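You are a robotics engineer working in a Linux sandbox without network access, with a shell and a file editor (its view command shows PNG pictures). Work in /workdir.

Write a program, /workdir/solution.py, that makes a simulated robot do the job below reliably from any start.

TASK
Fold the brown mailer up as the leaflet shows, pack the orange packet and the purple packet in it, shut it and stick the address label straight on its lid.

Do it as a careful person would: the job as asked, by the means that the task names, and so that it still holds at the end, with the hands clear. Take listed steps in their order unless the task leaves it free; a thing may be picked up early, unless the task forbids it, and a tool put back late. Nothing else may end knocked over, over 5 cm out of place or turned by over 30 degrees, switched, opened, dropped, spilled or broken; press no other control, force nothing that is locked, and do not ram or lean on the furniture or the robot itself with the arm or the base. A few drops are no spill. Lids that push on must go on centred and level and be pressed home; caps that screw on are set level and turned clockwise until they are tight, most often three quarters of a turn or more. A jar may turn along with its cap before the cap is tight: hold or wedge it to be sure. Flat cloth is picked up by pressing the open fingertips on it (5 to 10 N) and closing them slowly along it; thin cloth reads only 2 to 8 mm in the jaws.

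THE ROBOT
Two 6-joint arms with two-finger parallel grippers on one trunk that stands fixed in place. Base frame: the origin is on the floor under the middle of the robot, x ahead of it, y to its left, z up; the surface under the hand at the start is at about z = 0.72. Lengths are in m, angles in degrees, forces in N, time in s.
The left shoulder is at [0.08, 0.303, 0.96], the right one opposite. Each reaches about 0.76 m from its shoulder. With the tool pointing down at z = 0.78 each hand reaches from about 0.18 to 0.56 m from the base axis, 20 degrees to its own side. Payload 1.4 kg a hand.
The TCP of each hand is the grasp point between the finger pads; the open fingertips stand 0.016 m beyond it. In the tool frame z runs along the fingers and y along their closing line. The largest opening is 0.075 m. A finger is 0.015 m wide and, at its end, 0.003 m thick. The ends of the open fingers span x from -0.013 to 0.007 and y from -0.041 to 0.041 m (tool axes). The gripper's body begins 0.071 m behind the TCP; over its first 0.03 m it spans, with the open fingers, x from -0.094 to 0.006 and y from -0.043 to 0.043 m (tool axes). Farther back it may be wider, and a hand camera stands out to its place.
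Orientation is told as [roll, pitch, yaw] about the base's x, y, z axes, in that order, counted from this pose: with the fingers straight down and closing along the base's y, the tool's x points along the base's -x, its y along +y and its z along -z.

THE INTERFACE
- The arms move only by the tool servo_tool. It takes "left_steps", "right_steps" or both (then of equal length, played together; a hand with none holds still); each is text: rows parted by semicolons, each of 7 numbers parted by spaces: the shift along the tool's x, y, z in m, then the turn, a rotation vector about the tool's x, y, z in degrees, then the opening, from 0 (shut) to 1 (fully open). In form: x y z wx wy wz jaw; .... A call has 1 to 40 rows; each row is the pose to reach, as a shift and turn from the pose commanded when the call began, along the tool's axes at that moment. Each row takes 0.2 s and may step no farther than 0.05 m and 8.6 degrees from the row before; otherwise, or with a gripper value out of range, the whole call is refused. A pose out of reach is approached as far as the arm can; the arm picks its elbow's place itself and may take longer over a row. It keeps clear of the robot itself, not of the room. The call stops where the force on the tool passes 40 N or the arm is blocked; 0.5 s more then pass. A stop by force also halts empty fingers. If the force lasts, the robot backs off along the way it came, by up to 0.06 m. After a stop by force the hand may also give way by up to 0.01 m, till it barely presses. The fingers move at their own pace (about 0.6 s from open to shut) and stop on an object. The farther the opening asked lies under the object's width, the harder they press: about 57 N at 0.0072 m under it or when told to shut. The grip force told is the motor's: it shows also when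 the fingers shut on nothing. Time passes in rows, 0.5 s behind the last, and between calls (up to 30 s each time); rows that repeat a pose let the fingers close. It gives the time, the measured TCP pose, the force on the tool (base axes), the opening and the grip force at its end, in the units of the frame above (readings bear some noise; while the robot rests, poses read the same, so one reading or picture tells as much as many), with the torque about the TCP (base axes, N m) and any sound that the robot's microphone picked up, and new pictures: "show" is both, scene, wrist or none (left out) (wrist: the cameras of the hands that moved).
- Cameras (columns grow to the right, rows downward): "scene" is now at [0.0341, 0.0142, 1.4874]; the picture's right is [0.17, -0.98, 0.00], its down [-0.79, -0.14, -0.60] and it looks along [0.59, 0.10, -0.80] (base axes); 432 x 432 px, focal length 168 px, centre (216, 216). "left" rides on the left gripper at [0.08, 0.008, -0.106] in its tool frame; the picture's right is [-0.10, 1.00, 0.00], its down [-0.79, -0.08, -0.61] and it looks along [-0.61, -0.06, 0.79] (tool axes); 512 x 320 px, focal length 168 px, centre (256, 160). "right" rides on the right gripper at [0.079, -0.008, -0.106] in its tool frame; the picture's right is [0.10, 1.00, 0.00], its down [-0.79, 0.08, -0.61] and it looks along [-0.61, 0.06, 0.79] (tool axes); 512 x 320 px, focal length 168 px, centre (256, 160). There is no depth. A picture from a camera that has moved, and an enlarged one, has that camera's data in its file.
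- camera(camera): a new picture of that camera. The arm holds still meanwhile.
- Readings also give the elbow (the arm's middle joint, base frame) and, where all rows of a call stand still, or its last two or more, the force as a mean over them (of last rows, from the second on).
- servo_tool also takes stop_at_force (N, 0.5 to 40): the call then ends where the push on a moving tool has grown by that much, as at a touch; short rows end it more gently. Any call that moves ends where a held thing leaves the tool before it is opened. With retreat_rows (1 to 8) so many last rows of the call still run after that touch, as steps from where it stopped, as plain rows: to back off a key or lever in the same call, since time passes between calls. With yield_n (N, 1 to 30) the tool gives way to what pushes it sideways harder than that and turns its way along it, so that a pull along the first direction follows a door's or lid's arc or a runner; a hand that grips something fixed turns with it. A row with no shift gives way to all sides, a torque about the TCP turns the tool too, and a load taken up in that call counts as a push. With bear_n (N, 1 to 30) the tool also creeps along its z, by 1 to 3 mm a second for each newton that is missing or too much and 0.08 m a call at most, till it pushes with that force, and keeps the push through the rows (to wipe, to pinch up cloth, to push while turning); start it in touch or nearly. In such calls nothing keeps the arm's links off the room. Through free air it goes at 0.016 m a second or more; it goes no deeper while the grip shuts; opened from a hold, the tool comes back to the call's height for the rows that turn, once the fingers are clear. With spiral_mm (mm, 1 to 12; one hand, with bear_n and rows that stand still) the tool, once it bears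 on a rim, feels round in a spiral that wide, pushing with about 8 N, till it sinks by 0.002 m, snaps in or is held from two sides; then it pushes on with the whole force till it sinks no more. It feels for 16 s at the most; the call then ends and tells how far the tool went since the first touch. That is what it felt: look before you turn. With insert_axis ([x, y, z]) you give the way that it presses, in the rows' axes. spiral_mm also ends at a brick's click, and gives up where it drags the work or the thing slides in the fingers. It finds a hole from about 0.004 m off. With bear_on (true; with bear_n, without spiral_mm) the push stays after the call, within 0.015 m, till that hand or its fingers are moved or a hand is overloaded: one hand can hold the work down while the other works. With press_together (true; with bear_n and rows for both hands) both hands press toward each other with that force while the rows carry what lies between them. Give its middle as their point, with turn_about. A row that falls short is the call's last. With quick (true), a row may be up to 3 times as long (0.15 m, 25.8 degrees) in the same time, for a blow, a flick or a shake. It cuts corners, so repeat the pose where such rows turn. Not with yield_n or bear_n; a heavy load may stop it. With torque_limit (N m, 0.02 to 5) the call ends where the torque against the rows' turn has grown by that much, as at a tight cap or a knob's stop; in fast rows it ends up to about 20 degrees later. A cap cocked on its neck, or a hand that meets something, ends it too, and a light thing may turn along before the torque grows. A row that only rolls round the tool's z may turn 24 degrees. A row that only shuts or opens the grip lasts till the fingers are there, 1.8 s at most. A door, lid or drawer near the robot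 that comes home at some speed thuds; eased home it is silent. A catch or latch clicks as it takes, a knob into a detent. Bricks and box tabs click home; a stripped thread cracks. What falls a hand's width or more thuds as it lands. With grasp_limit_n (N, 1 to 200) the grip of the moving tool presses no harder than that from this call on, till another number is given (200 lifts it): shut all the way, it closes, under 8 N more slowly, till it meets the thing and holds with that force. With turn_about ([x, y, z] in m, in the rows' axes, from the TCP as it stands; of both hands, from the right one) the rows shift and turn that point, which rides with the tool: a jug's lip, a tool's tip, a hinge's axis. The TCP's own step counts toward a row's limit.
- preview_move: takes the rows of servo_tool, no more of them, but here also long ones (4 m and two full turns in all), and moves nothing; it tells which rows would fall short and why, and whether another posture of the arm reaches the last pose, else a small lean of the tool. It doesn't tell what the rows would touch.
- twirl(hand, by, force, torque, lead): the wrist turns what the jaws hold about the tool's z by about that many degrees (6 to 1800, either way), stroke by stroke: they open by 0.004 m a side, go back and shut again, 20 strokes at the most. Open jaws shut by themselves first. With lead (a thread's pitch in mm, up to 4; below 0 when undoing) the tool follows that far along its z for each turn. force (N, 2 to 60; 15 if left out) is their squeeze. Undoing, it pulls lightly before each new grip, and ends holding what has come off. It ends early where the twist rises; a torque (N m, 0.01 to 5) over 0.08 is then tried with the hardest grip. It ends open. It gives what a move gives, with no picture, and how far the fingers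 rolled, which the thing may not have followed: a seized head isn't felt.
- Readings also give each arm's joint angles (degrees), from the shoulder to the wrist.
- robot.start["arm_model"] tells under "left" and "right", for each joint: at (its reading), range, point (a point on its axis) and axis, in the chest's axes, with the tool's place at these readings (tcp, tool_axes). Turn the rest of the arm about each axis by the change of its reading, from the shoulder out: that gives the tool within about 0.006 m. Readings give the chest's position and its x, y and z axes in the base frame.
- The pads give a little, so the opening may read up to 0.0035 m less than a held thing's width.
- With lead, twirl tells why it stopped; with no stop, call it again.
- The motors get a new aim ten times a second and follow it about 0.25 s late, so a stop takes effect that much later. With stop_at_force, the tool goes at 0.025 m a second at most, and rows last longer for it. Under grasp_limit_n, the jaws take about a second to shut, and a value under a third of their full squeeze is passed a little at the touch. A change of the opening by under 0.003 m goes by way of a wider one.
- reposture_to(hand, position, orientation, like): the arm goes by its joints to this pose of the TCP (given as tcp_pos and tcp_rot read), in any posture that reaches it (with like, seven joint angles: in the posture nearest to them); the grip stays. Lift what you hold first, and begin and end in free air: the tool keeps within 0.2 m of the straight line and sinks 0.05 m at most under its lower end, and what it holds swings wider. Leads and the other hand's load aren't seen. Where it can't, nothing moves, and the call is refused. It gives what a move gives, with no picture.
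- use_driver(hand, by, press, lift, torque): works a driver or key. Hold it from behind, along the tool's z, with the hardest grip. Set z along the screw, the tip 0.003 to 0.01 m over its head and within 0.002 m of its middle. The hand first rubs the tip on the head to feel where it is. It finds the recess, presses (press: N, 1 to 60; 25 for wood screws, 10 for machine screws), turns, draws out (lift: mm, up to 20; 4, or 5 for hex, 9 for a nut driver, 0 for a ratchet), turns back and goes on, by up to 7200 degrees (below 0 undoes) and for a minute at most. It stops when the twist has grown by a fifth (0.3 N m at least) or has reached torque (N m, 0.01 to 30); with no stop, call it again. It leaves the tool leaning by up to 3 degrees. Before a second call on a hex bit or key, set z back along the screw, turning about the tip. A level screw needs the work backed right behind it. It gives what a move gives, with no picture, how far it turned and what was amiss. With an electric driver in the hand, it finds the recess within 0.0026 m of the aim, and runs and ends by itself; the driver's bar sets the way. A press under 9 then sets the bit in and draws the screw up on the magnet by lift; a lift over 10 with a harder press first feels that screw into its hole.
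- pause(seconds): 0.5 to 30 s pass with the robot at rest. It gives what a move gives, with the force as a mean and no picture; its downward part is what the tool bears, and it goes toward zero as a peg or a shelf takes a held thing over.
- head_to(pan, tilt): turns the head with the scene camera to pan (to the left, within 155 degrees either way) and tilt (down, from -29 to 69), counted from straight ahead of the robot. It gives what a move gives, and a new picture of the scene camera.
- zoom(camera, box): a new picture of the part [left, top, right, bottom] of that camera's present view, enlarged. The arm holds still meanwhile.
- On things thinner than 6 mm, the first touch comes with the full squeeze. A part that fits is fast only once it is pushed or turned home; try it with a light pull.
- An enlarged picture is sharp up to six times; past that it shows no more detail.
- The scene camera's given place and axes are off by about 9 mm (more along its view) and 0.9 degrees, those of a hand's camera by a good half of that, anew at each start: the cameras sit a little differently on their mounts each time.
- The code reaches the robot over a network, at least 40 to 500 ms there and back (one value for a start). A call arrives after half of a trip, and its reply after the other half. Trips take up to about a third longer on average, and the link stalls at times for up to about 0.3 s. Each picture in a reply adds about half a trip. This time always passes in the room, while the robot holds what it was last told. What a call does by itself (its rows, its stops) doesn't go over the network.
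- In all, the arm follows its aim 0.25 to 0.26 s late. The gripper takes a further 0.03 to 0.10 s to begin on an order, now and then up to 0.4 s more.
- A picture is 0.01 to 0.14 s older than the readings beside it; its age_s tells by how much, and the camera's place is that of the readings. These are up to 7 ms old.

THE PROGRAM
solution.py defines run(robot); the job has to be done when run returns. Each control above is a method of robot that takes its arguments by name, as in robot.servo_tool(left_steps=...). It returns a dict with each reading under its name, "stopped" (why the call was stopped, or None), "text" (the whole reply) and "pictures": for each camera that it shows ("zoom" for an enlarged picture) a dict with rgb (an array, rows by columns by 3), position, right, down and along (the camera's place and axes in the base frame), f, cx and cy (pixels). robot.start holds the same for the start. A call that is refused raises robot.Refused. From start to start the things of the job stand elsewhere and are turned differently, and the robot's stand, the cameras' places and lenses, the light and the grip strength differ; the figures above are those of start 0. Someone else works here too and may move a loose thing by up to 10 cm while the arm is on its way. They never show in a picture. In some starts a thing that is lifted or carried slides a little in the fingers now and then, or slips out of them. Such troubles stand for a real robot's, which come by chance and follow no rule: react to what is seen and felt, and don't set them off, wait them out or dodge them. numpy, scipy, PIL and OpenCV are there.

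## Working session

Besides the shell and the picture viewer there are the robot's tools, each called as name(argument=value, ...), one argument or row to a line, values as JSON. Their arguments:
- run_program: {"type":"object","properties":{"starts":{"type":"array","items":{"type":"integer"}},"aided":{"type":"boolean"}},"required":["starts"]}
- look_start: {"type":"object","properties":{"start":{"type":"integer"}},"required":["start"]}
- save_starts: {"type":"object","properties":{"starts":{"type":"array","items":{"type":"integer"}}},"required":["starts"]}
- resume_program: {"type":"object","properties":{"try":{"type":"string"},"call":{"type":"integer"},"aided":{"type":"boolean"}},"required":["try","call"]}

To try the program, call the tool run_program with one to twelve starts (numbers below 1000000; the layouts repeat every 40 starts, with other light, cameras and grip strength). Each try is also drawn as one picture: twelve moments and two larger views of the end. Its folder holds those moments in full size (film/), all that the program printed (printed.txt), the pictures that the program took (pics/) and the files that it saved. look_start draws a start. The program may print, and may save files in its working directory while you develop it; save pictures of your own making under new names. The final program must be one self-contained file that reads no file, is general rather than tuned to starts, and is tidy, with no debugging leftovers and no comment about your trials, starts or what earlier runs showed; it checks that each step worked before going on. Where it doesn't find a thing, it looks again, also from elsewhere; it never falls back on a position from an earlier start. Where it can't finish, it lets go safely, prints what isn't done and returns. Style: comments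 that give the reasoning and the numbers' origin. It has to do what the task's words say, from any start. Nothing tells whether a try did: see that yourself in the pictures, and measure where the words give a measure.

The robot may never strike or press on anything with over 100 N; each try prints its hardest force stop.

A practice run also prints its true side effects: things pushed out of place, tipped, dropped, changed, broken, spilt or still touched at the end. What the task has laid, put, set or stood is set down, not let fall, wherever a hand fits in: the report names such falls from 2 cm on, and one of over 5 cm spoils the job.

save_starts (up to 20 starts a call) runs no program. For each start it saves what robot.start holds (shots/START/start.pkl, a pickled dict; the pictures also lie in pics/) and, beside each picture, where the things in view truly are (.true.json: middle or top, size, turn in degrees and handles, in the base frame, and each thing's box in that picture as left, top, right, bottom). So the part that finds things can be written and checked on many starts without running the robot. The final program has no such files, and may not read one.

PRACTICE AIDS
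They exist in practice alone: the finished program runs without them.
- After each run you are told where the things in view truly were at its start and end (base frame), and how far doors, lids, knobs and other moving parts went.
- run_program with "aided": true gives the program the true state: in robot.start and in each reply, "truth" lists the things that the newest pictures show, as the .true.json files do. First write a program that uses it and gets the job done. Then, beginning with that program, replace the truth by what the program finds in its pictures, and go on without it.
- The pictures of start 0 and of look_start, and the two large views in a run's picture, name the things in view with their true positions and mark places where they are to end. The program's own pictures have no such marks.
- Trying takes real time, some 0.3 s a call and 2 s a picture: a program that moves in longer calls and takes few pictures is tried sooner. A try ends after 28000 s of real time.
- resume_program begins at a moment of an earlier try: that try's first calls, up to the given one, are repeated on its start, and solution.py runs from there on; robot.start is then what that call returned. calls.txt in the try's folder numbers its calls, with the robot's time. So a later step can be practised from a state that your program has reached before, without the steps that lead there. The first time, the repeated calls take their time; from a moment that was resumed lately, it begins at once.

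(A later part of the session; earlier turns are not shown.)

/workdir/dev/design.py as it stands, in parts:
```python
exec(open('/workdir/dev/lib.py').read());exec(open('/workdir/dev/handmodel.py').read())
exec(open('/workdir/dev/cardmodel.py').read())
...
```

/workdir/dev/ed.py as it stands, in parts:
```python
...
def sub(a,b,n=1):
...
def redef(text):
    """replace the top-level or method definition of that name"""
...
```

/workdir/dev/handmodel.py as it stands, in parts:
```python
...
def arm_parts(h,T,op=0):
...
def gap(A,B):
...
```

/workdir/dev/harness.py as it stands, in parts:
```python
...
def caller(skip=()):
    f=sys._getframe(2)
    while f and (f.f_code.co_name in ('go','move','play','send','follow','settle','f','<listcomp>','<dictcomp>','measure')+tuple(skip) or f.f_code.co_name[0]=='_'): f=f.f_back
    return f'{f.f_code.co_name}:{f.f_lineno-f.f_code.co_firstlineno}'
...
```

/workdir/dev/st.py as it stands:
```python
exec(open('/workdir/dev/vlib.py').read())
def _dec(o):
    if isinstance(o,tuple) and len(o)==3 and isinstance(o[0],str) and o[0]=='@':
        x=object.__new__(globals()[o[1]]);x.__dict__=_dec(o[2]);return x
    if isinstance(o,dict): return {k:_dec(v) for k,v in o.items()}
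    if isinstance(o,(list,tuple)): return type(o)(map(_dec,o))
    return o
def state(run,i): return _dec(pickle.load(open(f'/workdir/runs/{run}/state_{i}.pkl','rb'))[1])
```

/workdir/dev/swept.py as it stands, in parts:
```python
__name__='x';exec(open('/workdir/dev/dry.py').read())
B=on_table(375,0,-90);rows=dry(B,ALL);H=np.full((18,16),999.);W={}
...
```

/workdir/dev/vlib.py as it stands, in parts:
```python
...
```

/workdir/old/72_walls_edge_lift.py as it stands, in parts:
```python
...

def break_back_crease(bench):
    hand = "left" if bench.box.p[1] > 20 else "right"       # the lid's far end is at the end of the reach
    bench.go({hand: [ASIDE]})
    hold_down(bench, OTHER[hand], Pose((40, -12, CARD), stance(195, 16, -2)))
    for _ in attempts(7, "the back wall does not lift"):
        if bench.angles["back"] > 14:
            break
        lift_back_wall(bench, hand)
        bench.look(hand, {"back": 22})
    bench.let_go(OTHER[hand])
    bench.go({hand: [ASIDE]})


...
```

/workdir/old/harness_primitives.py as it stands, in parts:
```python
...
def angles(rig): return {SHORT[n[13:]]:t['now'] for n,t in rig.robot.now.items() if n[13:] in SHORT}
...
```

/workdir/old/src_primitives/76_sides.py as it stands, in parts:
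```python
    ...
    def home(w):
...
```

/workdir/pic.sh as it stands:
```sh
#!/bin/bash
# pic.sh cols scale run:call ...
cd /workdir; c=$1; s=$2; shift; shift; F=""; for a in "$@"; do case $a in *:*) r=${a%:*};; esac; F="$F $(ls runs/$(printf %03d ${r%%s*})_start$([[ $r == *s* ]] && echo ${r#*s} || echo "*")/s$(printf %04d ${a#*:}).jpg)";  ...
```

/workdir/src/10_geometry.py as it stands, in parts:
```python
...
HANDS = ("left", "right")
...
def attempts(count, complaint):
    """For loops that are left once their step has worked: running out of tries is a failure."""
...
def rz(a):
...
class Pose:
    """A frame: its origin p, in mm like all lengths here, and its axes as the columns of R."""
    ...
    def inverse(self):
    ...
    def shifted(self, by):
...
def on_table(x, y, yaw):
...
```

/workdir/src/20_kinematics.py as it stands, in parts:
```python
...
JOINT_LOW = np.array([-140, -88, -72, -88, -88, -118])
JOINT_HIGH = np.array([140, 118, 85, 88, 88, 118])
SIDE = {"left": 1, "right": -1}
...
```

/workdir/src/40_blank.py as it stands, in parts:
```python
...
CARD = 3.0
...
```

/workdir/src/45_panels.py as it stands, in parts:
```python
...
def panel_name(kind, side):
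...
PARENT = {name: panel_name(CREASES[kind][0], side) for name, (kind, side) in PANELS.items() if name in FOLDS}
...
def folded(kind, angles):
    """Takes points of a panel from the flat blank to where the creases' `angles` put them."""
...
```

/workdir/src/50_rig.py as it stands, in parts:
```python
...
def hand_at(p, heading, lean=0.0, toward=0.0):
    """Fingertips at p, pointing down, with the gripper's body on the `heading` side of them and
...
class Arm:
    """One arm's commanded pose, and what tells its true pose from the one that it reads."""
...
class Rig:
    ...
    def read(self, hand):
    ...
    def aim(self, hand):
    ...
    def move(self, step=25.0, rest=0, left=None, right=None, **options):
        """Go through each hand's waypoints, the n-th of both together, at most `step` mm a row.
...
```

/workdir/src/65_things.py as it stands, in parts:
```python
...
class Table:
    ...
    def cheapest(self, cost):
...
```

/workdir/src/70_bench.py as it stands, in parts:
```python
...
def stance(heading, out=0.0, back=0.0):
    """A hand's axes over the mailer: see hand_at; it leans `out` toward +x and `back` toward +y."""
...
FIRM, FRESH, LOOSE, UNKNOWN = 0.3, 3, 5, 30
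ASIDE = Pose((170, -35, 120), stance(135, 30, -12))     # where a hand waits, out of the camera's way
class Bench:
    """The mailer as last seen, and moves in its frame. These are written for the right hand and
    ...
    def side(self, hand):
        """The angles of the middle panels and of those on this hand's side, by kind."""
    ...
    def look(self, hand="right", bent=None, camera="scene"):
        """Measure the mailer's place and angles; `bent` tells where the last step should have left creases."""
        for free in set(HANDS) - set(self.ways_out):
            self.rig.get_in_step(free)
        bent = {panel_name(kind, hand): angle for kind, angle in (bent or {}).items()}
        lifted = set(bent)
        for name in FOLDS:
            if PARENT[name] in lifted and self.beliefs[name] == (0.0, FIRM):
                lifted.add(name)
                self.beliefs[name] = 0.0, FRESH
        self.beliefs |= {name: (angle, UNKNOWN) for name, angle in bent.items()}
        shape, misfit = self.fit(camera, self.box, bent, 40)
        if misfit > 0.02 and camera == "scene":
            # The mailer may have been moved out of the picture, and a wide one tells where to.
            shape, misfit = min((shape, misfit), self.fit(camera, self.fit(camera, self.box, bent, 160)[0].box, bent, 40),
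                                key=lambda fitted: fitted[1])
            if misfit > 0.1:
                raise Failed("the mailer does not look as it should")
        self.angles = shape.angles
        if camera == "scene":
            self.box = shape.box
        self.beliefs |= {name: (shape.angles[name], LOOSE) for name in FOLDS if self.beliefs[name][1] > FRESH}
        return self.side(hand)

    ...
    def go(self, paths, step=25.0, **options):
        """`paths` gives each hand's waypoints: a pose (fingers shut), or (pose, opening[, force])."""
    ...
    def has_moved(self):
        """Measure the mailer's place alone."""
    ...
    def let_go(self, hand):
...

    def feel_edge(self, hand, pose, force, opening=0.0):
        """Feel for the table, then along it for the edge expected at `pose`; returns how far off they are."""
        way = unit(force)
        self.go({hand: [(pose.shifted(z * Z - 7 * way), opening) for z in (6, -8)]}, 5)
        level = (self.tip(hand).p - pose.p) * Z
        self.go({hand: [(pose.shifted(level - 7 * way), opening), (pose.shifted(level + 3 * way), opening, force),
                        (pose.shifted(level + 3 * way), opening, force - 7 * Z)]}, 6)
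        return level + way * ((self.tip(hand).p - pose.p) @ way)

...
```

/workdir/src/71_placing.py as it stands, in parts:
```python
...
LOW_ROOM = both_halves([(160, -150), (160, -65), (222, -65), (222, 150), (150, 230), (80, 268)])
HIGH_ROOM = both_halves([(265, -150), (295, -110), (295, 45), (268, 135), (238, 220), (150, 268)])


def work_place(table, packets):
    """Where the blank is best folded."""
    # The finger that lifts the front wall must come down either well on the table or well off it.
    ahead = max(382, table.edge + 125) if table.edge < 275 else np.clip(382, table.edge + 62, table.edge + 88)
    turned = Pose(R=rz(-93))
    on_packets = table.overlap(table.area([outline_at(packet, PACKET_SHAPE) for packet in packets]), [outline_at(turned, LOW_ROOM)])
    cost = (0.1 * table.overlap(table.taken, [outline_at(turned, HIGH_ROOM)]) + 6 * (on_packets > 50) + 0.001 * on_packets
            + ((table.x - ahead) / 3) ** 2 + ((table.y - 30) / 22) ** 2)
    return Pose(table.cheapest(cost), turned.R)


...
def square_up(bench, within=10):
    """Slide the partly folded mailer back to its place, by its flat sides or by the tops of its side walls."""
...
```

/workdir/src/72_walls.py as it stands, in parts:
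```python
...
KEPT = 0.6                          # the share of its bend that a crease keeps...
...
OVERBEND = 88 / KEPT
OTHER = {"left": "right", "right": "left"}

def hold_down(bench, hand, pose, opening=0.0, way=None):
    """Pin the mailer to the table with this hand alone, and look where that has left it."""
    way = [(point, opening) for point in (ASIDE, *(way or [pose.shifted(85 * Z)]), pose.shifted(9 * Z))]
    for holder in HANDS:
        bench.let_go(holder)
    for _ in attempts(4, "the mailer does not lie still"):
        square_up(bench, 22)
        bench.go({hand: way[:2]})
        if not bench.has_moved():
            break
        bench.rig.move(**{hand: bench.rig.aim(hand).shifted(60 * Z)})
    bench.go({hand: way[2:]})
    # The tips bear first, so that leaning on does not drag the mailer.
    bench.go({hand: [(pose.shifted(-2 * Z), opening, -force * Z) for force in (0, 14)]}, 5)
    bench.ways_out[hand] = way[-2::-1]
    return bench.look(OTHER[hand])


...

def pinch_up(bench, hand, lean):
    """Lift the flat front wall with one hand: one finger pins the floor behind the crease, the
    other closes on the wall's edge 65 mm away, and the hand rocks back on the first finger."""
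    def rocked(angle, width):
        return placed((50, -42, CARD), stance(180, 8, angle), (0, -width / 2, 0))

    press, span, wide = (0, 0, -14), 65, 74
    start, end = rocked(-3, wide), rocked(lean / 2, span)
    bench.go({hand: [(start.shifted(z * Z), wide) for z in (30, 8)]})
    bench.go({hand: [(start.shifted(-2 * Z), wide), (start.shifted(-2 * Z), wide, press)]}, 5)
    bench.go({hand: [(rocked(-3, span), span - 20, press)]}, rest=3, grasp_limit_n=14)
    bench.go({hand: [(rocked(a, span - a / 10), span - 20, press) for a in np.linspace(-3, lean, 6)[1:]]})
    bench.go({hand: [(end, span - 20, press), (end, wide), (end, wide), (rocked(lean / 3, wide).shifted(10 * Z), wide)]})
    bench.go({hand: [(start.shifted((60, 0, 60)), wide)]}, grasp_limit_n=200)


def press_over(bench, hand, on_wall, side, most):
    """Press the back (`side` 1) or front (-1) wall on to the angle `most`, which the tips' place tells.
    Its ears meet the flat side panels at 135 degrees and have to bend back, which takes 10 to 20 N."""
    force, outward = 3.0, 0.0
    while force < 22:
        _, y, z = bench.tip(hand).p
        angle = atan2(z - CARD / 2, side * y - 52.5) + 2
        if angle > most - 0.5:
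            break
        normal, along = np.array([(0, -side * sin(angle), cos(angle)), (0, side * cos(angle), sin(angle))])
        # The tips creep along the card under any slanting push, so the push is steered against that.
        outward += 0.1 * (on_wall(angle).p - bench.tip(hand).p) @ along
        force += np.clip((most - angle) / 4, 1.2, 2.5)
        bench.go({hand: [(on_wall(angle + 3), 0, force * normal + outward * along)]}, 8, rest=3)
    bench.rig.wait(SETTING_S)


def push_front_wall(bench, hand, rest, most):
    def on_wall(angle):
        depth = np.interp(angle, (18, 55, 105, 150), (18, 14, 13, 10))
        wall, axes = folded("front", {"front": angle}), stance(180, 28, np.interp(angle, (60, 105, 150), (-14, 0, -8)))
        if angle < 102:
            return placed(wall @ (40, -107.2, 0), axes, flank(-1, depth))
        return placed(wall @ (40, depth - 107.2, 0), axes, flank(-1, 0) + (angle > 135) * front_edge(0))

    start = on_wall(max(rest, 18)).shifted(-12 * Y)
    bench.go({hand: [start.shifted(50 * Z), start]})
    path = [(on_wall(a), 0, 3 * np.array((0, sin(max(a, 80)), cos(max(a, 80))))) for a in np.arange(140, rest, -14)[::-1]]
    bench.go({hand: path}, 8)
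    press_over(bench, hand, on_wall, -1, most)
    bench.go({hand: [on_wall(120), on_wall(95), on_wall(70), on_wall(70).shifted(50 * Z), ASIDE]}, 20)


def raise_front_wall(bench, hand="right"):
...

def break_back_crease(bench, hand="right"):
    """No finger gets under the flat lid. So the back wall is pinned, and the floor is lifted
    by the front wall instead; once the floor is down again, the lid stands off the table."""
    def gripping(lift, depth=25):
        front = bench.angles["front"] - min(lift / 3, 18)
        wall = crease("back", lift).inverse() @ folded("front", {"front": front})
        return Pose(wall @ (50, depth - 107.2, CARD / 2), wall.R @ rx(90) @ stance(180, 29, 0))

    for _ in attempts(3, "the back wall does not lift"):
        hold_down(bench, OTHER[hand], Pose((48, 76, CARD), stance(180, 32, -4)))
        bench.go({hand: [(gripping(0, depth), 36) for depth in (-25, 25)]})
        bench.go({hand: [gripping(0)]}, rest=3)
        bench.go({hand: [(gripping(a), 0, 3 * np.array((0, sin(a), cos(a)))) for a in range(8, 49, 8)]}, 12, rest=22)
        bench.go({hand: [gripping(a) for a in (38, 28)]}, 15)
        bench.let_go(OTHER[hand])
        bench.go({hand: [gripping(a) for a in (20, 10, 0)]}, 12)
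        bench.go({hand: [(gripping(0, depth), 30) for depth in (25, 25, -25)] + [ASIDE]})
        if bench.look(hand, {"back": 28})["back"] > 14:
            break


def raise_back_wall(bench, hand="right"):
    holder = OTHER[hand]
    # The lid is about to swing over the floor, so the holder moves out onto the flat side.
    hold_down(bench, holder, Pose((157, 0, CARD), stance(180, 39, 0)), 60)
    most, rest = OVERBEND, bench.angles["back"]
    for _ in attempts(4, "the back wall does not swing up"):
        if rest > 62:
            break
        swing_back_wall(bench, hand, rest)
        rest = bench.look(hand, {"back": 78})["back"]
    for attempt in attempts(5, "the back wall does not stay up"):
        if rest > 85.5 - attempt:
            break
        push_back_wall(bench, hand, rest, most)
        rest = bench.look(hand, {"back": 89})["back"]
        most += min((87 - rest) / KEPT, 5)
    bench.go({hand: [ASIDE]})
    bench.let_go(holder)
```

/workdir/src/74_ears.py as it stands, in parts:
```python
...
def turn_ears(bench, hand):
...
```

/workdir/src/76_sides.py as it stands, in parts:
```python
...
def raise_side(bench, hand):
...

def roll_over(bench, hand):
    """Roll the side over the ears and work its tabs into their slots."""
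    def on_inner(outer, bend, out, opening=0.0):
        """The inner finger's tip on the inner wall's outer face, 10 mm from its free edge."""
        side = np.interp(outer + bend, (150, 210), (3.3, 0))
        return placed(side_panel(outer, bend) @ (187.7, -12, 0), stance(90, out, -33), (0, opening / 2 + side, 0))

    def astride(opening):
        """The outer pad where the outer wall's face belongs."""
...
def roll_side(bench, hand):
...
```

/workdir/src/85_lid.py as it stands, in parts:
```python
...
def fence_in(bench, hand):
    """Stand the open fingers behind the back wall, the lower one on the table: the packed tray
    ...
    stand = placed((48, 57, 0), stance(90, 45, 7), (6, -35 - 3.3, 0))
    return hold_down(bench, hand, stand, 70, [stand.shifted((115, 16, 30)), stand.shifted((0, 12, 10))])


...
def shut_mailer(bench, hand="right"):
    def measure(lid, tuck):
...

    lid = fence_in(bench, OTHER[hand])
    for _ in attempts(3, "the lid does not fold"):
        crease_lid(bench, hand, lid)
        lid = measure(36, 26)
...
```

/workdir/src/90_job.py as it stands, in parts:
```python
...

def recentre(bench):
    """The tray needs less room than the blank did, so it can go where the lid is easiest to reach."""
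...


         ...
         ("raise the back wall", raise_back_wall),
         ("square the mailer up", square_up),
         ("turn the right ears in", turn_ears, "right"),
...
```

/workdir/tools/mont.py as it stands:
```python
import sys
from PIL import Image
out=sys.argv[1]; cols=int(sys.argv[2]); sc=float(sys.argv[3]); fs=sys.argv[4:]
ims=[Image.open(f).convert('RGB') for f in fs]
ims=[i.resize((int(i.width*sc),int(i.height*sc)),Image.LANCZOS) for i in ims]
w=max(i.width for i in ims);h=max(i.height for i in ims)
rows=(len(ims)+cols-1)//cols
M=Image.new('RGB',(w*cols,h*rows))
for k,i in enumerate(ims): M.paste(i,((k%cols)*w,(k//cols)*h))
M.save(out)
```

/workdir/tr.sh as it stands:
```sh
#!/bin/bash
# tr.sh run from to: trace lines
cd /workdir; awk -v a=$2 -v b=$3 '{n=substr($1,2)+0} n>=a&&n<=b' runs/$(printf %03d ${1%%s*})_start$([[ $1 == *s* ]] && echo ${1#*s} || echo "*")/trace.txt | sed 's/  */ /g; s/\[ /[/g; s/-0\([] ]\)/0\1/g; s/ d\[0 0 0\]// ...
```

View /tmp/m.png

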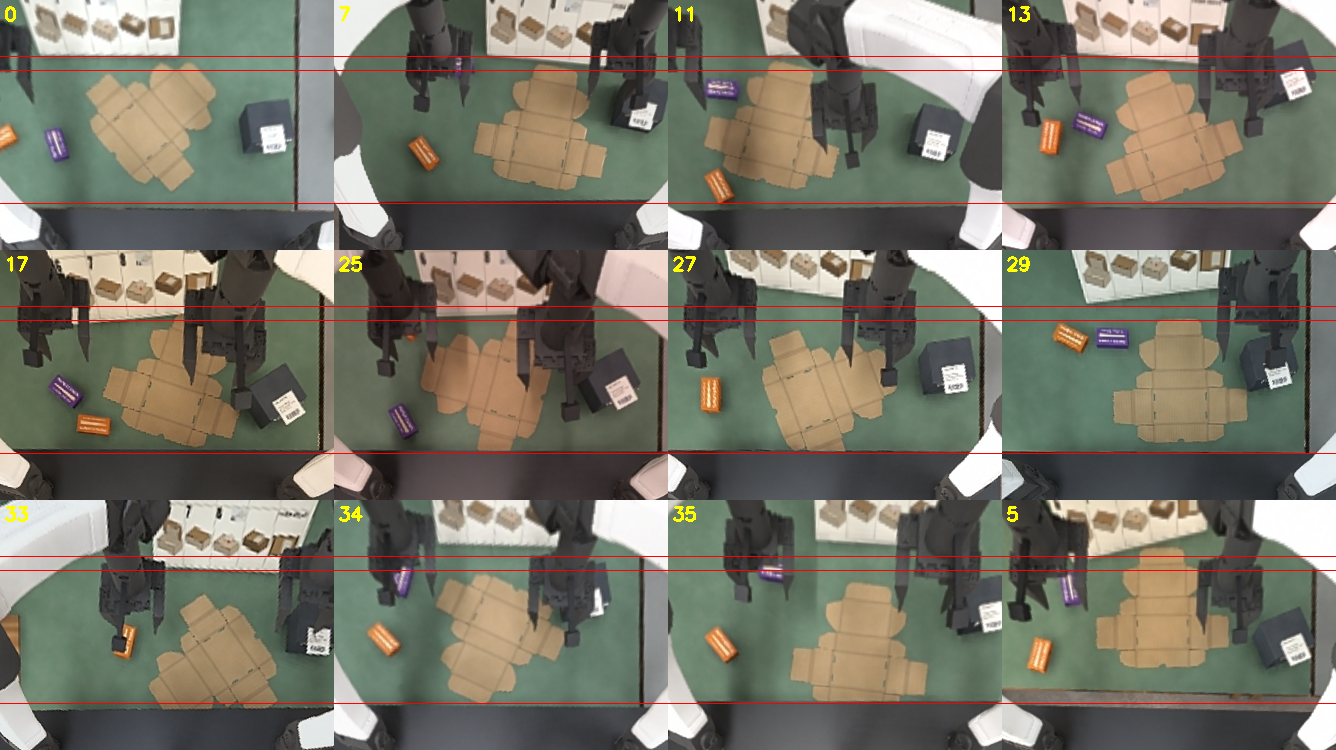

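```bash
cd /workdir && ./tr.sh 102s9 532 552; ./tr.sh 102s2 445 464; ./pic.sh 3 1 102s9:538 102s2:452 102s2:465; cat src/45_panels.py | sed -n 95,204p
```

```text
#532 take_label:8 d[-2 -1 -1] |r [220 -111 77] e[1 1 1] F[1 -2 4] w36.6
#533 take_label:9 d[-2 -1 -1] |r [230 -97 76] e[0 -1 0] F[-2 -3 4] w36.6
#534 take_label:10 d[-2 -1 -1] |r [236 -87 92] e[-1 0 0] F[0 -2 -2] w36.6
#535 take_label:11 d[-2 -1 -1] |r [232 -96 82] e[3 3 1] F[0 2 3] w0.3
#536 take_label:12 d[-2 -1 -1] |r [238 -86 160] e[1 1 0] F[0 0 -4] w0.3
#537 stick_label:12 d[-2 -1 -1] |r [19 -14 80] e[1 1 0] F[-2 0 4] w0.3
#540 lay_label:9 d[-2 -1 -1] |r [18 -3 115] e[1 0 0] F[1 1 -4] w0.3
#541 lay_label:11 d[-2 -1 -1] |r [17 -3 99] e[0 0 1] F[1 0 4] w0.3
#542 lay_label:11 d[-2 -1 -1] |r [17 -13 84] e[0 0 1] F[1 0 3] w0.3
#543 lay_label:11 d[-2 -1 -1] |r [17 -18 70] e[-1 0 1] F[0 0 3] w0.3
#544 lay_label:11 d[-2 -1 -1] |r [17 -19 63] e[0 1 1] F[-1 1 2] w0.3
#545 lay_label:12 d[-2 0 -1] |l [-18 22 70] e[0 0 2] F[0 0 2] w7.8
#546 lay_label:13 d[-2 -1 -1] |l [-17 21 58] e[-9 2 14] F[6 -1 20] w7.9
#547 lay_label:14 d[-3 1 -1] tilt1 |l [131 31 115] e[-1 -1 0] F[-5 4 -1] w7.7
#548 lay_label:15 d[-32 38 3] tilt21 |r [19 -34 106] e[1 -1 -2] F[-1 4 -1] w24.3
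#549 park:2 d[-10 494 -50] tilt52 Lid=91 Tk=89 Lw=90 |l [505 41 231] e[0 2 1] F[-1 -2 -1] w7.7 |r [333 -316 229] e[2 3 -1] F[-3 -1 -3] w24.3
#445 take_label:8 d[0 -1 0] |r [325 -215 74] e[-1 0 -1] F[-2 -1 2] w35.8
#446 take_label:9 d[0 -1 0] |r [323 -197 75] e[-2 0 -1] F[-3 -1 1] w35.8
#447 take_label:9 d[0 -1 0] |r [325 -197 76] e[-1 0 0] F[-4 -2 0] w35.8
#448 take_label:10 d[0 -1 0] |r [324 -186 91] e[0 0 -1] F[-2 -2 -2] w35.8
#449 take_label:11 d[0 -1 0] |r [325 -198 81] e[0 1 0] F[-3 0 2]
#450 take_label:12 d[0 -1 0] |r [325 -183 159] e[0 1 -1] F[0 1 -3]
#451 stick_label:12 d[0 -1 0] |r [18 -15 80] e[0 0 0] F[0 2 5]
#454 lay_label:9 d[0 -1 0] |r [15 -8 118] e[1 -1 -2] F[-1 0 -4]
#455 lay_label:11 d[0 -1 0] |r [14 -7 102] e[0 0 0] F[1 -2 3]
#456 lay_label:11 d[0 -1 0] |r [14 -17 87] e[0 0 0] F[0 0 3]
#457 lay_label:11 d[0 -1 0] |r [13 -22 74] e[-1 0 0] F[0 0 3]
#458 lay_label:11 d[0 -1 0] |r [13 -24 68] e[0 0 1] F[0 1 3]
#459 lay_label:12 d[0 -1 0] |l [-18 23 70] e[0 1 2] F[1 -1 2] w8.2
#460 lay_label:13 d[0 -1 0] |l [-17 21 56] e[-9 2 11] F[4 -3 14] w7.9
#461 lay_label:14 d[0 -1 0] |l [133 32 114] e[1 0 -1] F[-3 1 -2] w7.8
#462 lay_label:15 d[-2 9 1] |r [14 -35 113] e[0 -1 -1] F[0 7 -1] w24.2
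#463 park:2 d[-2 9 1] |l [503 40 232] e[0 0 2] F[-1 -4 -1] w7.8 |r [333 -317 230] e[-1 0 0] F[-2 0 -2] w24.2
    def hides(self, points, eye):
        hidden = np.zeros(len(points), bool)
        for pose, rim in self.panels:
            ends, start = (points - pose.p) @ pose.R, (eye - pose.p) @ pose.R
            behind = (ends[:, 2] - CARD / 2) / (ends[:, 2] - start[2])
            through = ends + behind[:, None] * (start - ends)
            hidden |= (behind > 0.003) & (behind < 1) & (through @ rim.outward.T < rim.bounds).all(1)
        return hidden


class Fit:
    """Finds the Shape that a picture shows, by its silhouette on the mat and by its cut edges."""

    def __init__(self, picture, card, expected, spread):
        self.picture, self.card, self.expected, self.spread = picture, card, expected, spread

    def cut_edges(self, shape, offsets):
        """The cut edges in view: their rim points, pixels and normals, and how much the
        picture looks like such an edge at `offsets` pixels from them."""
        picture, points = self.picture, shape.rim()
        index = np.flatnonzero(CUT)[~shape.hides(points[CUT], picture.pose.p)]
        pixels, normals = edge_in_picture(picture, points[index], shape.rim_directions()[index])
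        probes = pixels[:, None] + normals[:, None] * np.array(offsets)[:, None]
        facing = (shape.rim_directions(True)[index] * unit(picture.pose.p - points[index])).sum(1, keepdims=True)
        # An edge whose flutes face away shows only as a step in brightness between card and card.
        step = abs((sample(picture.slopes, probes) * normals[:, None]).sum(-1))
        step = 0.5 * step / (step + 0.05) * (sample(picture.amid_card, probes) > 0.5) * (points[index, 2:] > TABLE_Z + 10)
        return index, pixels, normals, np.where(facing > 0.3, sample(picture.fluting, probes), step)

    def score(self, state):
        shape = Shape(state)
        _, pixels, _, likeness = self.cut_edges(shape, (-1.5, 0, 1.5))
        # A rim point that fits counts like 15 pixels of the silhouette.
        return (cv2.sumElems(self.card * shape.silhouette(self.picture))[0]
                + 15 * ((likeness.max(1) - 0.2) * abs(sample(self.picture.card, pixels))).sum()
                - 15 * np.log1p(((state - self.expected) / self.spread) ** 2).sum())

    def scan(self, state, index, changes):
        return max((state + change * np.eye(len(state))[index] for change in changes), key=self.score)

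    def outline(self, shape, face, offsets):
        """Like cut_edges, for the points of one face that lie on the silhouette's border."""
        pixels, normals = edge_in_picture(self.picture, shape.rim(face), shape.rim_directions())
        mask = shape.silhouette(self.picture).astype(np.float32)
        normals *= np.where(sample(mask, pixels + 2 * normals) > 0.5, -1, 1)[:, None]
        farther = ((pixels - self.picture.project(shape.rim())) * normals).sum(1) > 0
        index = np.flatnonzero(farther & self.picture.holds(pixels)
                               & (sample(mask, pixels + 2 * normals) + sample(mask, pixels + 5 * normals) < 0.5))
        inside, outside = (sample(self.card, pixels[index, None] + normals[index, None] * (offsets + shift)[:, None])
                           for shift in (-1, 1))
        return index, pixels[index], normals[index], np.clip(np.minimum(inside, -outside), 0, 1)

    def refine(self, state, reaches):
        """Gauss-Newton steps that draw the rim onto the edges found within each reach, in pixels."""
        for reach in reaches:
            shape, offsets = Shape(state), np.arange(-reach, reach + 0.1, 0.5)
            pixels = self.picture.project(shape.rim())
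            moves = np.stack([self.picture.project(Shape(state + nudge).rim()) - pixels
                              for nudge in 0.1 * np.eye(len(state))], -1) / 0.1
            index, _, normals, likeness = map(np.concatenate, zip(
                self.cut_edges(shape, offsets), self.outline(shape, 1, offsets), self.outline(shape, -1, offsets)))
            best = offsets[(likeness * (1 - 0.3 * abs(offsets) / reach)).argmax(1)]
            peak = likeness ** 3 * (abs(offsets - best[:, None]) < 3) + 1e-9
            found, strength = peak @ offsets / peak.sum(1), likeness.max(1)
            rates, change = np.einsum("ij,ijk->ik", normals, moves[index]), np.zeros(len(state))
            for _ in range(4):
                # Neighbouring points share their errors, so each counts for little.
                weights = 0.3 * strength * (strength > 0.2) / (1 + ((found - rates @ change) / (reach / 4)) ** 2)
                pull = 1 / (self.spread ** 2 + (state - self.expected) ** 2)
                knowledge = rates.T * weights @ rates + np.diag(pull)
                change = np.linalg.solve(knowledge, rates.T @ (weights * found) + pull * (self.expected - state))
            state = state + np.clip(change, -15, 15)
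        self.doubt = np.sqrt(np.diag(np.linalg.inv(knowledge)))
        return state

    def misfit(self, state):
        """The share of the silhouette that card and mat contradict, its border left out."""
        mask = Shape(state).silhouette(self.picture)
        inner, outer = (change(mask, np.ones((7, 7))) > 0 for change in (cv2.erode, cv2.dilate))
        return ((inner & (self.card < -0.9)).sum() + (~outer & (self.card > 0.9)).sum()) / (mask.sum() + 1)

    def shifted(self, state):
        """The state with the mailer slid and turned to where its silhouette fits best."""
        options, card = [], np.pad(self.card[::3, ::3], 50)
        for change in range(-30, 31, 5):
            turned = state + change * np.eye(len(state))[2]
            mask = Shape(turned).silhouette(self.picture)[::3, ::3].astype(np.float32)
            corner = cv2.minMaxLoc(cv2.matchTemplate(card, mask, cv2.TM_CCORR))[3]
            middle = self.picture.project(np.array([*state[:2], TABLE_Z + 30])) + 3 * (np.array(corner) - 50)
            options.append(np.r_[self.picture.on_level(middle, TABLE_Z + 30)[:2], turned[2:]])
        return max(options, key=self.score)

    def solve(self, likely, before):
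        """Start from what is likely; failing that, from how it was, and then from anywhere near."""
        results = []
        for start, moved in ((likely, False), (before, False), (likely, True), (before, True)):
            state = self.shifted(start) if moved else start
            for index in np.flatnonzero(self.spread > 15):
                state = self.scan(state, index, range(-60, 61, 5))
            state = self.refine(state, (14, 10, 6))
            for index in 3 + np.flatnonzero(self.spread[3:] > 1):
                state = self.scan(state, index, range(-96, 97, 6) if self.spread[index] > 15 else range(-32, 33, 8))
            state = self.refine(state, (6, 4, 4))
            results.append((self.score(state), state, self.doubt))
            if self.misfit(state) < 0.006:
                break
        _, state, self.doubt = max(results, key=lambda result: result[0])
        return state
```

View /tmp/m.png

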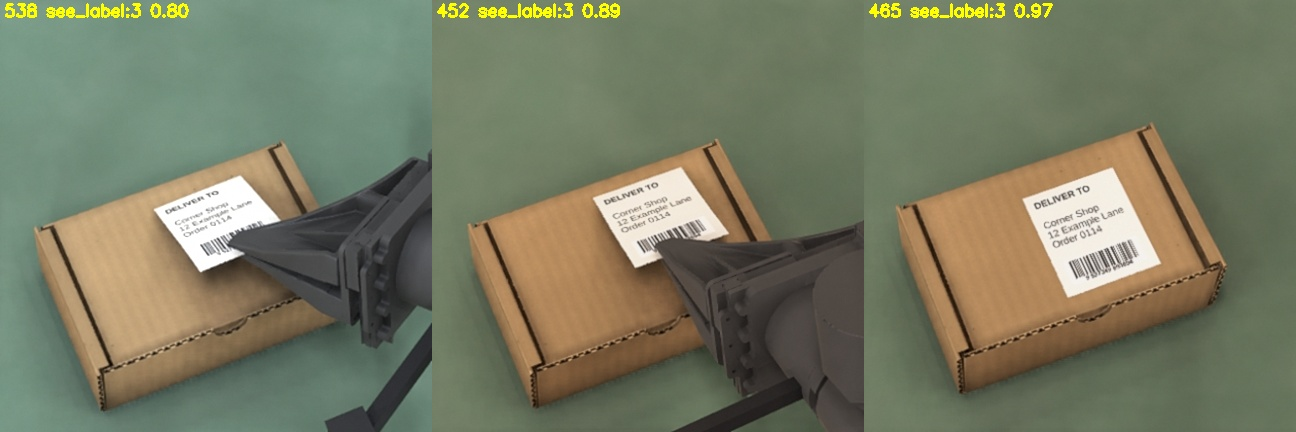

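View /workdir/runs/102_start9/film.png

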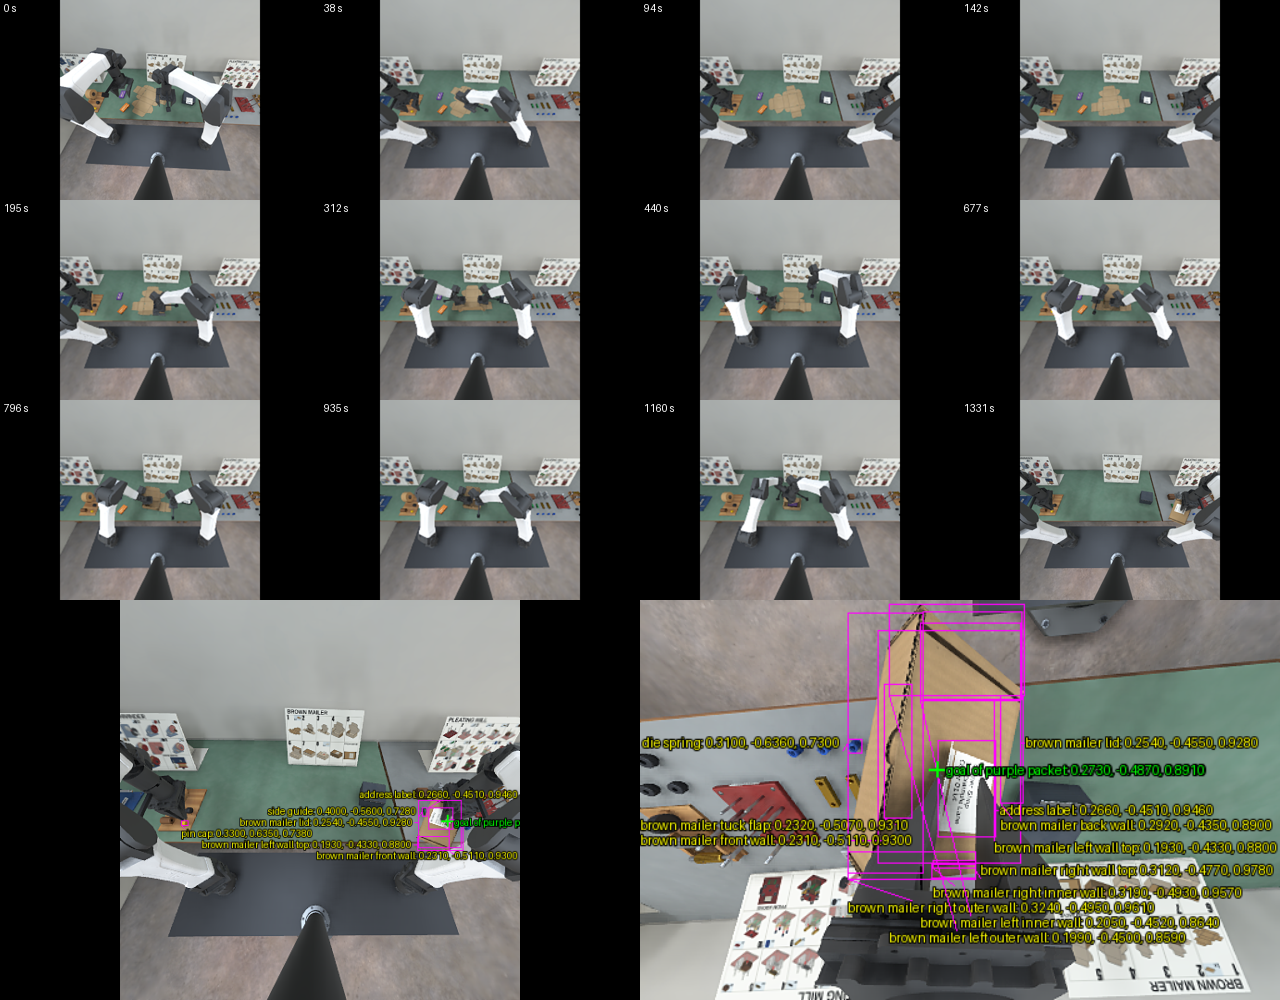

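```bash
cd /workdir && cat dev/handmodel.py; python3 - <<'E'
exec(open('dev/ed.py').read())
redef('''
def pin(bench, hand, pose, opening, way):
    bench.go({hand: way})
    # The tips bear first, so that leaning on does not drag the mailer.
    bench.go({hand: [(pose.shifted(-2 * Z), opening, -force * Z) for force in (0, 14)]}, 5)
'''.replace('def pin','def hold_down'))
redef('''
def hold_down(bench, hand, pose, opening=0.0, way=None, is_held=False):
    """Pin the mailer to the table with this hand alone. Unless the other hand has it in its jaws
    meanwhile, look before that whether it is still there, and afterwards where it has slid to."""
    way = [(point, opening) for point in (ASIDE, *(way or [pose.shifted(85 * Z)]), pose.shifted(9 * Z))]
    for holder in HANDS:
        bench.let_go(holder)
    for _ in () if is_held else attempts(4, "the mailer does not lie still"):
        square_up(bench, 22)
        bench.go({hand: way[:2]})
        if not bench.has_moved():
            break
        bench.rig.move(**{hand: bench.rig.aim(hand).shifted(60 * Z)})
    bench.go({hand: way[1:]})
    # The tips bear first, so that leaning on does not drag the mailer.
    bench.go({hand: [(pose.shifted(-2 * Z), opening, -force * Z) for force in (0, 14)]}, 5)
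    bench.ways_out[hand] = way[-2::-1]
    if not is_held:
        bench.look()
''')
sub("    return hold_down(bench, hand, stand, 70,","    hold_down(bench, hand, stand, 70,")
sub("    lid = fence_in(bench, OTHER[hand])\n","    fence_in(bench, OTHER[hand])\n    lid = bench.side(hand)\n")
sub('''        bench.go({hand: [gripping(a) for a in (20, 10, 0)]}, 12)
''','''        bench.go({hand: [gripping(a) for a in (20, 10, 0)]}, 12)
        # The lid outweighs the floor. It is about to swing over it, too, so the flat side is held.
        hold_down(bench, OTHER[hand], Pose((157, 0, CARD), stance(180, 39, 0)), 60, is_held=True)
''')
sub('''    holder = OTHER[hand]
    # The lid is about to swing over the floor, so the holder moves out onto the flat side.
    hold_down(bench, holder, Pose((157, 0, CARD), stance(180, 39, 0)), 60)
''','')
sub("    bench.go({hand: [ASIDE]})\n    bench.let_go(holder)","    bench.go({hand: [ASIDE]})\n    bench.let_go(OTHER[hand])")
sub('''            if PARENT[name] in lifted and self.beliefs[name] == (0.0, FIRM):
                lifted.add(name)
                self.beliefs[name] = 0.0, FRESH
''','''            if PARENT[name] in lifted:
                lifted.add(name)
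                # Ears and wings may get bent by the way; the long creases of the lid do not.
                if self.beliefs[name] == (0.0, FIRM) and name not in ("lid", "tuck"):
                    self.beliefs[name] = 0.0, FRESH
''')
E
cat > dev/dry.py <<'E'
exec(open('/workdir/dev/st.py').read());exec(open('/workdir/dev/handmodel.py').read())
def caller():
    f=sys._getframe(2)
    while f.f_code.co_name in ('go','move','play','send','follow','settle','<listcomp>','<dictcomp>','let_go','hold_down','press_over','drag','feel_edge'): f=f.f_back
    return f.f_code.co_name
BODY=np.array([(-94,43,-100),(-94,-43,-100),(100,0,-148),(-44,43,-205),(-44,-43,-205)],float)
class DryRig(Rig):
    def __init__(s):
        s.arms={h:Arm(h) for h in HANDS};s.clicks=0;s.rec={};s.gaps=False
        for h,a in s.arms.items(): a.command=hand_at((240,455*SIDE[h],950),10*SIDE[h]);a.as_read=a.true=lambda p:p
        s.at={h:a.command for h,a in s.arms.items()}
    def tip(s,h): return s.arms[h].command
    def width(s,h): return 3
    def wait(s,t): pass
    def get_in_step(s,h): pass
    def play(s,rows,o):
        c=caller()
        if c=='roll_over': s.clicks+=1
        for row in rows:
            for h,(p,w) in row.items(): s.arms[h].command,s.arms[h].opening=p,w
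            for h,(p,w) in row.items():
                q=inverse(h,p);r=np.minimum(q-JOINT_LOW,JOINT_HIGH-q);r[2]=min(r[2],q[2]-JOINT_LOW[2]-10)
                e=s.rec.setdefault(c,[(99,),999,999]);e[0]=min(e[0],(r.min(),h[0]+str(r.argmin())));e[1]=min(e[1],(p@BODY)[:,0].min())
            if s.gaps: e[2]=min(e[2],gap(*[arm_parts(h,s.arms[h].command,s.arms[h].opening) for h in HANDS]))
def pushing(h,tip,f): return tip
def press_over(bench,hand,on_wall,side,most): bench.go({hand:[on_wall(most)]})
def _look(b,hand='right',bent=None,camera=None):
    b.angles|={panel_name(k,hand):a for k,a in (bent or {}).items()};return b.side(hand)
Bench.look=_look
def dry(x,y,yaw,gaps=False,**ang):
    b=Bench(DryRig());b.box=b.home=on_table(x,y,yaw);b.rig.gaps=gaps;b.angles|=ang;b.go({h:[ASIDE] for h in HANDS});b.rig.rec={};return b
def report(b,room=6,body=135,g=15):
    return ' '.join(f'{c}:'+(f'{e[0][1]}={e[0][0]:.0f}' if e[0][0]<room else '')+(f' B{e[1]:.0f}' if e[1]<body else '')+(f' G{e[2]:.0f}' if e[2]<g else '') for c,e in b.rig.rec.items() if e[0][0]<room or e[1]<body or e[2]<g)
E
cat > /tmp/a.py <<'E'
exec(open('/workdir/dev/dry.py').read())
for pose in ((382,10,-92),(382,60,-92),(400,110,-92),(400,110,-85),(315,70,-93),(315,70,-76),(315,70,-108),(345,30,-93),(345,30,-82)):
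  for hand in HANDS:
    b=dry(*pose);pinch_up(b,hand,33);b.rig.rec['p33']=b.rig.rec.pop('pinch_up');raise_front_wall(b,hand);break_back_crease(b,hand);raise_back_wall(b,hand)
    print(pose,hand,report(b))
E
python3 /tmp/a.py
```

```text
# offline: point clouds of the hand for clearance checks
from scipy.spatial import cKDTree
def _box(lo,hi,s=11):
    g=np.stack(np.meshgrid(*[np.linspace(a,b,max(2,int((b-a)/s)+1)) for a,b in zip(lo,hi)]),-1).reshape(-1,3)
    return g[((g==lo)|(g==hi)).any(1)]
def _cyl(a,b,r):
    a=np.array(a,float);b=np.array(b,float);d=unit(b-a);u=unit(np.cross(d,(.3,.5,.81)));v=np.cross(d,u)
    return np.array([a+(b-a)*t+r*(u*cos(k)+v*sin(k)) for t in np.linspace(0,1,int(np.linalg.norm(b-a)/16)+2) for k in range(0,360,30)]+[a,b])
import functools
@functools.cache
def finger_pts(op):
    P=[]
    for z in np.linspace(0,-80,21):
        x1=np.interp(-z,[0,80],[6,8]);x0=np.interp(-z,[0,42,66,80],[-6,-50,-92,-92]);y0=op/2-z*.05;y1=op/2+np.interp(-z,[0,26,60,80],[3.3,8.6,25,30])
        for x in np.linspace(x0,x1,int((x1-x0)/12)+2):
            for y in(y0,y1,-y0,-y1):P.append((x,y,z))
    return np.array(P)
BODY=np.vstack([_box((-94,-43,-100),(6,43,-83)),_cyl((-44,0,-100),(-44,0,-205),30),_box((-94,-15,-122),(-70,15,-100))])
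CAM=np.vstack([_box((74,-18,-148),(102,18,-120)),_cyl((-14,0,-137),(80,0,-137),5)])
def arm_parts(h,T,op=0):
    q=inverse(h,T);b=arm_base(h);R=rz(q[0]);e=b+R@(20*X+ry(q[1])@(0,0,264));Rf=R@ry(q[1]+q[2]);w=e+Rf@(245,0,60);Rw=R@ry(q[1]+q[2]+q[3])
    return dict(finger=T@finger_pts(op),body=T@BODY,cam=T@CAM,fore=_cyl(e+Rf@(40,0,55),w,32),w4=Pose(w,Rw)@_cyl((0,-35,0),(0,35,0),30),w5=Pose(w,Rw)@_cyl((74,0,30),(74,0,88),30))
def gap(A,B):
    a,b=np.vstack(list(A.values())),np.vstack(list(B.values()));d,j=cKDTree(a).query(b,distance_upper_bound=70);i=d.argmin()
    if not np.isfinite(d[i]): return (70,)
    nm=lambda P,i:list(P)[np.searchsorted(np.cumsum([len(v) for v in P.values()]),i,'right')]
    return d[i],nm(A,j[i]),nm(B,i)
(382, 10, -92) left 
(382, 10, -92) right 
(382, 60, -92) left 
(382, 60, -92) right 
(400, 110, -92) left break_back_crease:l3=2 push_back_wall:l2=-3
(400, 110, -92) right p33:r2=-14 break_back_crease:r2=-14 push_back_wall:r2=5
(400, 110, -85) left 
(400, 110, -85) right p33:r2=-14 pinch_up:r2=3 break_back_crease:r2=-14 push_back_wall:r2=-14
(315, 70, -93) left push_front_wall: B108
(315, 70, -93) right push_front_wall: B99
(315, 70, -76) left p33: B126 push_front_wall: B89 break_back_crease: B116 swing_back_wall: B124 raise_back_wall: B116
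(315, 70, -76) right raise_front_wall: B116 push_front_wall: B129 break_back_crease: B116 raise_back_wall: B116
(315, 70, -108) left raise_front_wall: B99 push_front_wall:l2=6 B132 break_back_crease: B99 raise_back_wall: B99
(315, 70, -108) right p33: B109 push_front_wall: B88 break_back_crease: B99 swing_back_wall: B106 raise_back_wall: B99
(345, 30, -93) left 
(345, 30, -93) right push_front_wall: B129
(345, 30, -82) left push_front_wall: B124
(345, 30, -82) right 
```

```bash
cd /workdir && sed -i 's/^BODY=np.array/NEAR=np.array/; s/(p@BODY)/(p@NEAR)/; s/for h in HANDS\]))$/for h in HANDS])[0])/' dev/dry.py && cat > /tmp/a.py <<'E'
exec(open('/workdir/dev/dry.py').read())
for x in (382,402):
 for y in (-110,-60,-20,20,60):
  for yaw in (-94,-85):
    b=dry(x,y,yaw);hand='right';pinch_up(b,hand,33);b.rig.rec['p33']=b.rig.rec.pop('pinch_up');raise_front_wall(b,hand);break_back_crease(b,hand);raise_back_wall(b,hand)
    print(x,y,yaw,report(b,11))
E
python3 /tmp/a.py; ./tr.sh 102s2 141 149
```

```text
382 -110 -94 
382 -110 -85 break_back_crease:r3=3 push_back_wall:r3=3
382 -60 -94 
382 -60 -85 break_back_crease:r3=5 push_back_wall:r2=10
382 -20 -94 
382 -20 -85 break_back_crease:r3=5 push_back_wall:r2=9
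382 20 -94 
382 20 -85 break_back_crease:r3=4 push_back_wall:r2=4
382 60 -94 
382 60 -85 p33:r3=5 break_back_crease:r3=1 push_back_wall:r2=-14
402 -110 -94 break_back_crease:r3=8
402 -110 -85 break_back_crease:r3=-2 push_back_wall:r2=-14
402 -60 -94 break_back_crease:r3=11
402 -60 -85 break_back_crease:r3=-1 push_back_wall:r2=-14
402 -20 -94 
402 -20 -85 p33:r3=11 break_back_crease:r3=-1 push_back_wall:r2=-14
402 20 -94 
402 20 -85 p33:r3=6 break_back_crease:r3=-4 push_back_wall:r2=-14
402 60 -94 p33:r3=7
402 60 -85 p33:r3=-4 break_back_crease:r2=-14 push_back_wall:r2=-14
#142 break_back_crease:10 d[1 -1 0] |r [49 -52 33] e[-1 0 1] F[0 0 3] w35.8
#143 break_back_crease:11 d[1 -1 0] |r [50 -53 31] e[0 -1 0] F[0 0 -1] w2.4
#144 break_back_crease:12 d[0 -19 0] tilt48 F=72 B=48 Lo=4 |r [52 -1 105] e[4 -4 -1] F[-1 -2 -1] w2.4
#145 break_back_crease:13 d[1 -7 0] tilt27 F=82 B=27 |r [50 -31 77] e[0 0 -2] F[-1 6 -2] w2.4
#146 break_back_crease:14 d[1 -7 0] tilt27 Lo=1 |l [170 -36 119] e[0 -1 -1] F[-2 5 0]
#147 break_back_crease:15 d[1 -1 -1] F=90 B=21 |r [49 -53 32] e[-1 0 1] F[-1 5 -1] w2.4
#148 break_back_crease:16 d[1 -1 -1] |r [170 -34 118] e[0 1 -2] F[0 5 -1]
```

```bash
cd /workdir && python3 - <<'E'
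exec(open('dev/ed.py').read())
sub("(268, 135), (238, 220), (150, 268)])","(268, 135), (238, 200), (150, 240), (60, 263)])")
sub('''    turned = Pose(R=rz(-93))
''','''    turned = Pose(R=rz(-90))
''')
sub('''    return Pose(table.cheapest(cost), turned.R)
''','''    x, y, _ = table.cheapest(cost)
    # The nearer hand does the work on the front and back walls; its end of the mailer is turned toward it.
    return on_table(x, y, -90 + SIDE[nearer_hand(y)] * np.interp(x, (320, 370), (0, 5)))
''')
sub('''def work_place(''','''def nearer_hand(y):
    return "left" if y > 0 else "right"


def work_place(''')
sub('''        wall, axes = folded("front", {"front": angle}), stance(180, 28, np.interp(angle, (60, 105, 150), (-14, 0, -8)))
''','''        wall, axes = folded("front", {"front": angle}), stance(180, 28, np.interp(angle, (60, 105, 150), (lean, 0, -8)))
''')
sub('''    start = on_wall(max(rest, 18))''','''    # The hand leans back to get under the wall's edge, as far as the robot's stand lets it.
    lean = np.interp(bench.box.p[0], (315, 355), (-5, -14))
    start = on_wall(max(rest, 18))''')
redef('''
def raise_front_wall(bench):
    hand, most, enough = nearer_hand(bench.home.p[1]), OVERBEND, 15
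    for attempt in attempts(12, "the front wall does not stay up"):
        rest = bench.angles["front"]
        if rest > 84.5 - (most - OVERBEND) / 5:
            break
        if rest < enough:
            bench.let_go(OTHER[hand])
            square_up(bench, 22)
            pinch_up(bench, hand, 33 if attempt else 24)
            bench.look(hand, {"front": 18})
            enough = 15
            continue
        if OTHER[hand] not in bench.ways_out:
            hold_down(bench, OTHER[hand], Pose((50, 34, CARD), stance(180, 40, -3)), 36)
        push_front_wall(bench, hand, rest, most)
        rest = bench.look(hand, {"front": 89})["front"]
        # A push that has missed the edge is followed by another pinch.
        enough = 30
        if rest > 60:
            most += np.clip((87 - rest) / KEPT, 0, 5)
    bench.let_go(OTHER[hand])
    square_up(bench, 9)
''')
sub('def break_back_crease(bench, hand="right"):','def break_back_crease(bench):')
sub('''    for _ in attempts(3, "the back wall does not lift"):''','''    hand = nearer_hand(bench.home.p[1])
    for _ in attempts(3, "the back wall does not lift"):''')
sub('''def raise_back_wall(bench, hand="right"):
    most, rest = OVERBEND,''','''def raise_back_wall(bench):
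    hand, most, rest = nearer_hand(bench.home.p[1]), OVERBEND,''')
sub('''def recentre(bench):''','''def lay_square(bench):
    """With its lid up, the mailer can lie farther back, and it has to suit both hands alike."""
    bench.home = on_table(max(bench.home.p[0], 375), bench.home.p[1], -90)
    square_up(bench)


def recentre(bench):''')
sub('("square the mailer up", square_up)','("square the mailer up", lay_square)')
E
cat > /tmp/a.py <<'E'
exec(open('/workdir/dev/dry.py').read())
b=dry(306,71,-93);pinch_up(b,'right',24);print(report(b,6,200))
for pose in ((315,70,-90),(335,70,-88),(382,5,-85),(400,110,-85),(382,160,-85)):
    b=dry(*pose);pinch_up(b,'left',33);raise_front_wall(b);break_back_crease(b);raise_back_wall(b);print(pose,report(b,9,140))
for x in (375,390,405):
 for y in (-20,60,130):
  for yaw in (-96,-90,-84):
    b=dry(x,y,yaw,front=84,back=80)
    for h in HANDS: turn_ears(b,h)
    for h in HANDS: b.angles|=dict(front=84,back=80);raise_side(b,h);roll_side(b,h)
    print(x,y,yaw,report(b,4,130))
E
python3 /tmp/a.py
```

```text
pinch_up: B168
(315, 70, -90) push_front_wall: B132
(335, 70, -88) push_front_wall: B134
(382, 5, -85) 
(400, 110, -85) 
(382, 160, -85) push_front_wall:l2=7
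375 -20 -96 
375 -20 -90 
375 -20 -84 
375 60 -96 
375 60 -90 
375 60 -84 push_back_wall:r2=2
375 130 -96 
375 130 -90 
375 130 -84 turn_ear:r2=4 push_back_wall:r2=-14
390 -20 -96 push_back_wall:l2=-14
390 -20 -90 
390 -20 -84 push_back_wall:r2=-5
390 60 -96 push_back_wall:l2=-2
390 60 -90 
390 60 -84 turn_ear:r2=4 push_back_wall:r2=-14
390 130 -96 turn_ear:l2=-14 push_back_wall:l2=-14
390 130 -90 push_back_wall:r2=-1
390 130 -84 turn_ear:r2=-14 push_back_wall:r2=-14
405 -20 -96 turn_ear:l2=-14 push_back_wall:l2=-14
405 -20 -90 
405 -20 -84 turn_ear:r2=-14 push_back_wall:r2=-14
405 60 -96 turn_ear:l2=-14 push_back_wall:l2=-14
405 60 -90 push_back_wall:r2=4
405 60 -84 turn_ear:r2=-14 push_back_wall:r2=-14
405 130 -96 turn_ear:l2=-14 push_back_wall:l2=-14
405 130 -90 push_back_wall:r2=-14
405 130 -84 turn_ear:r2=-14 push_back_wall:r2=-14
```

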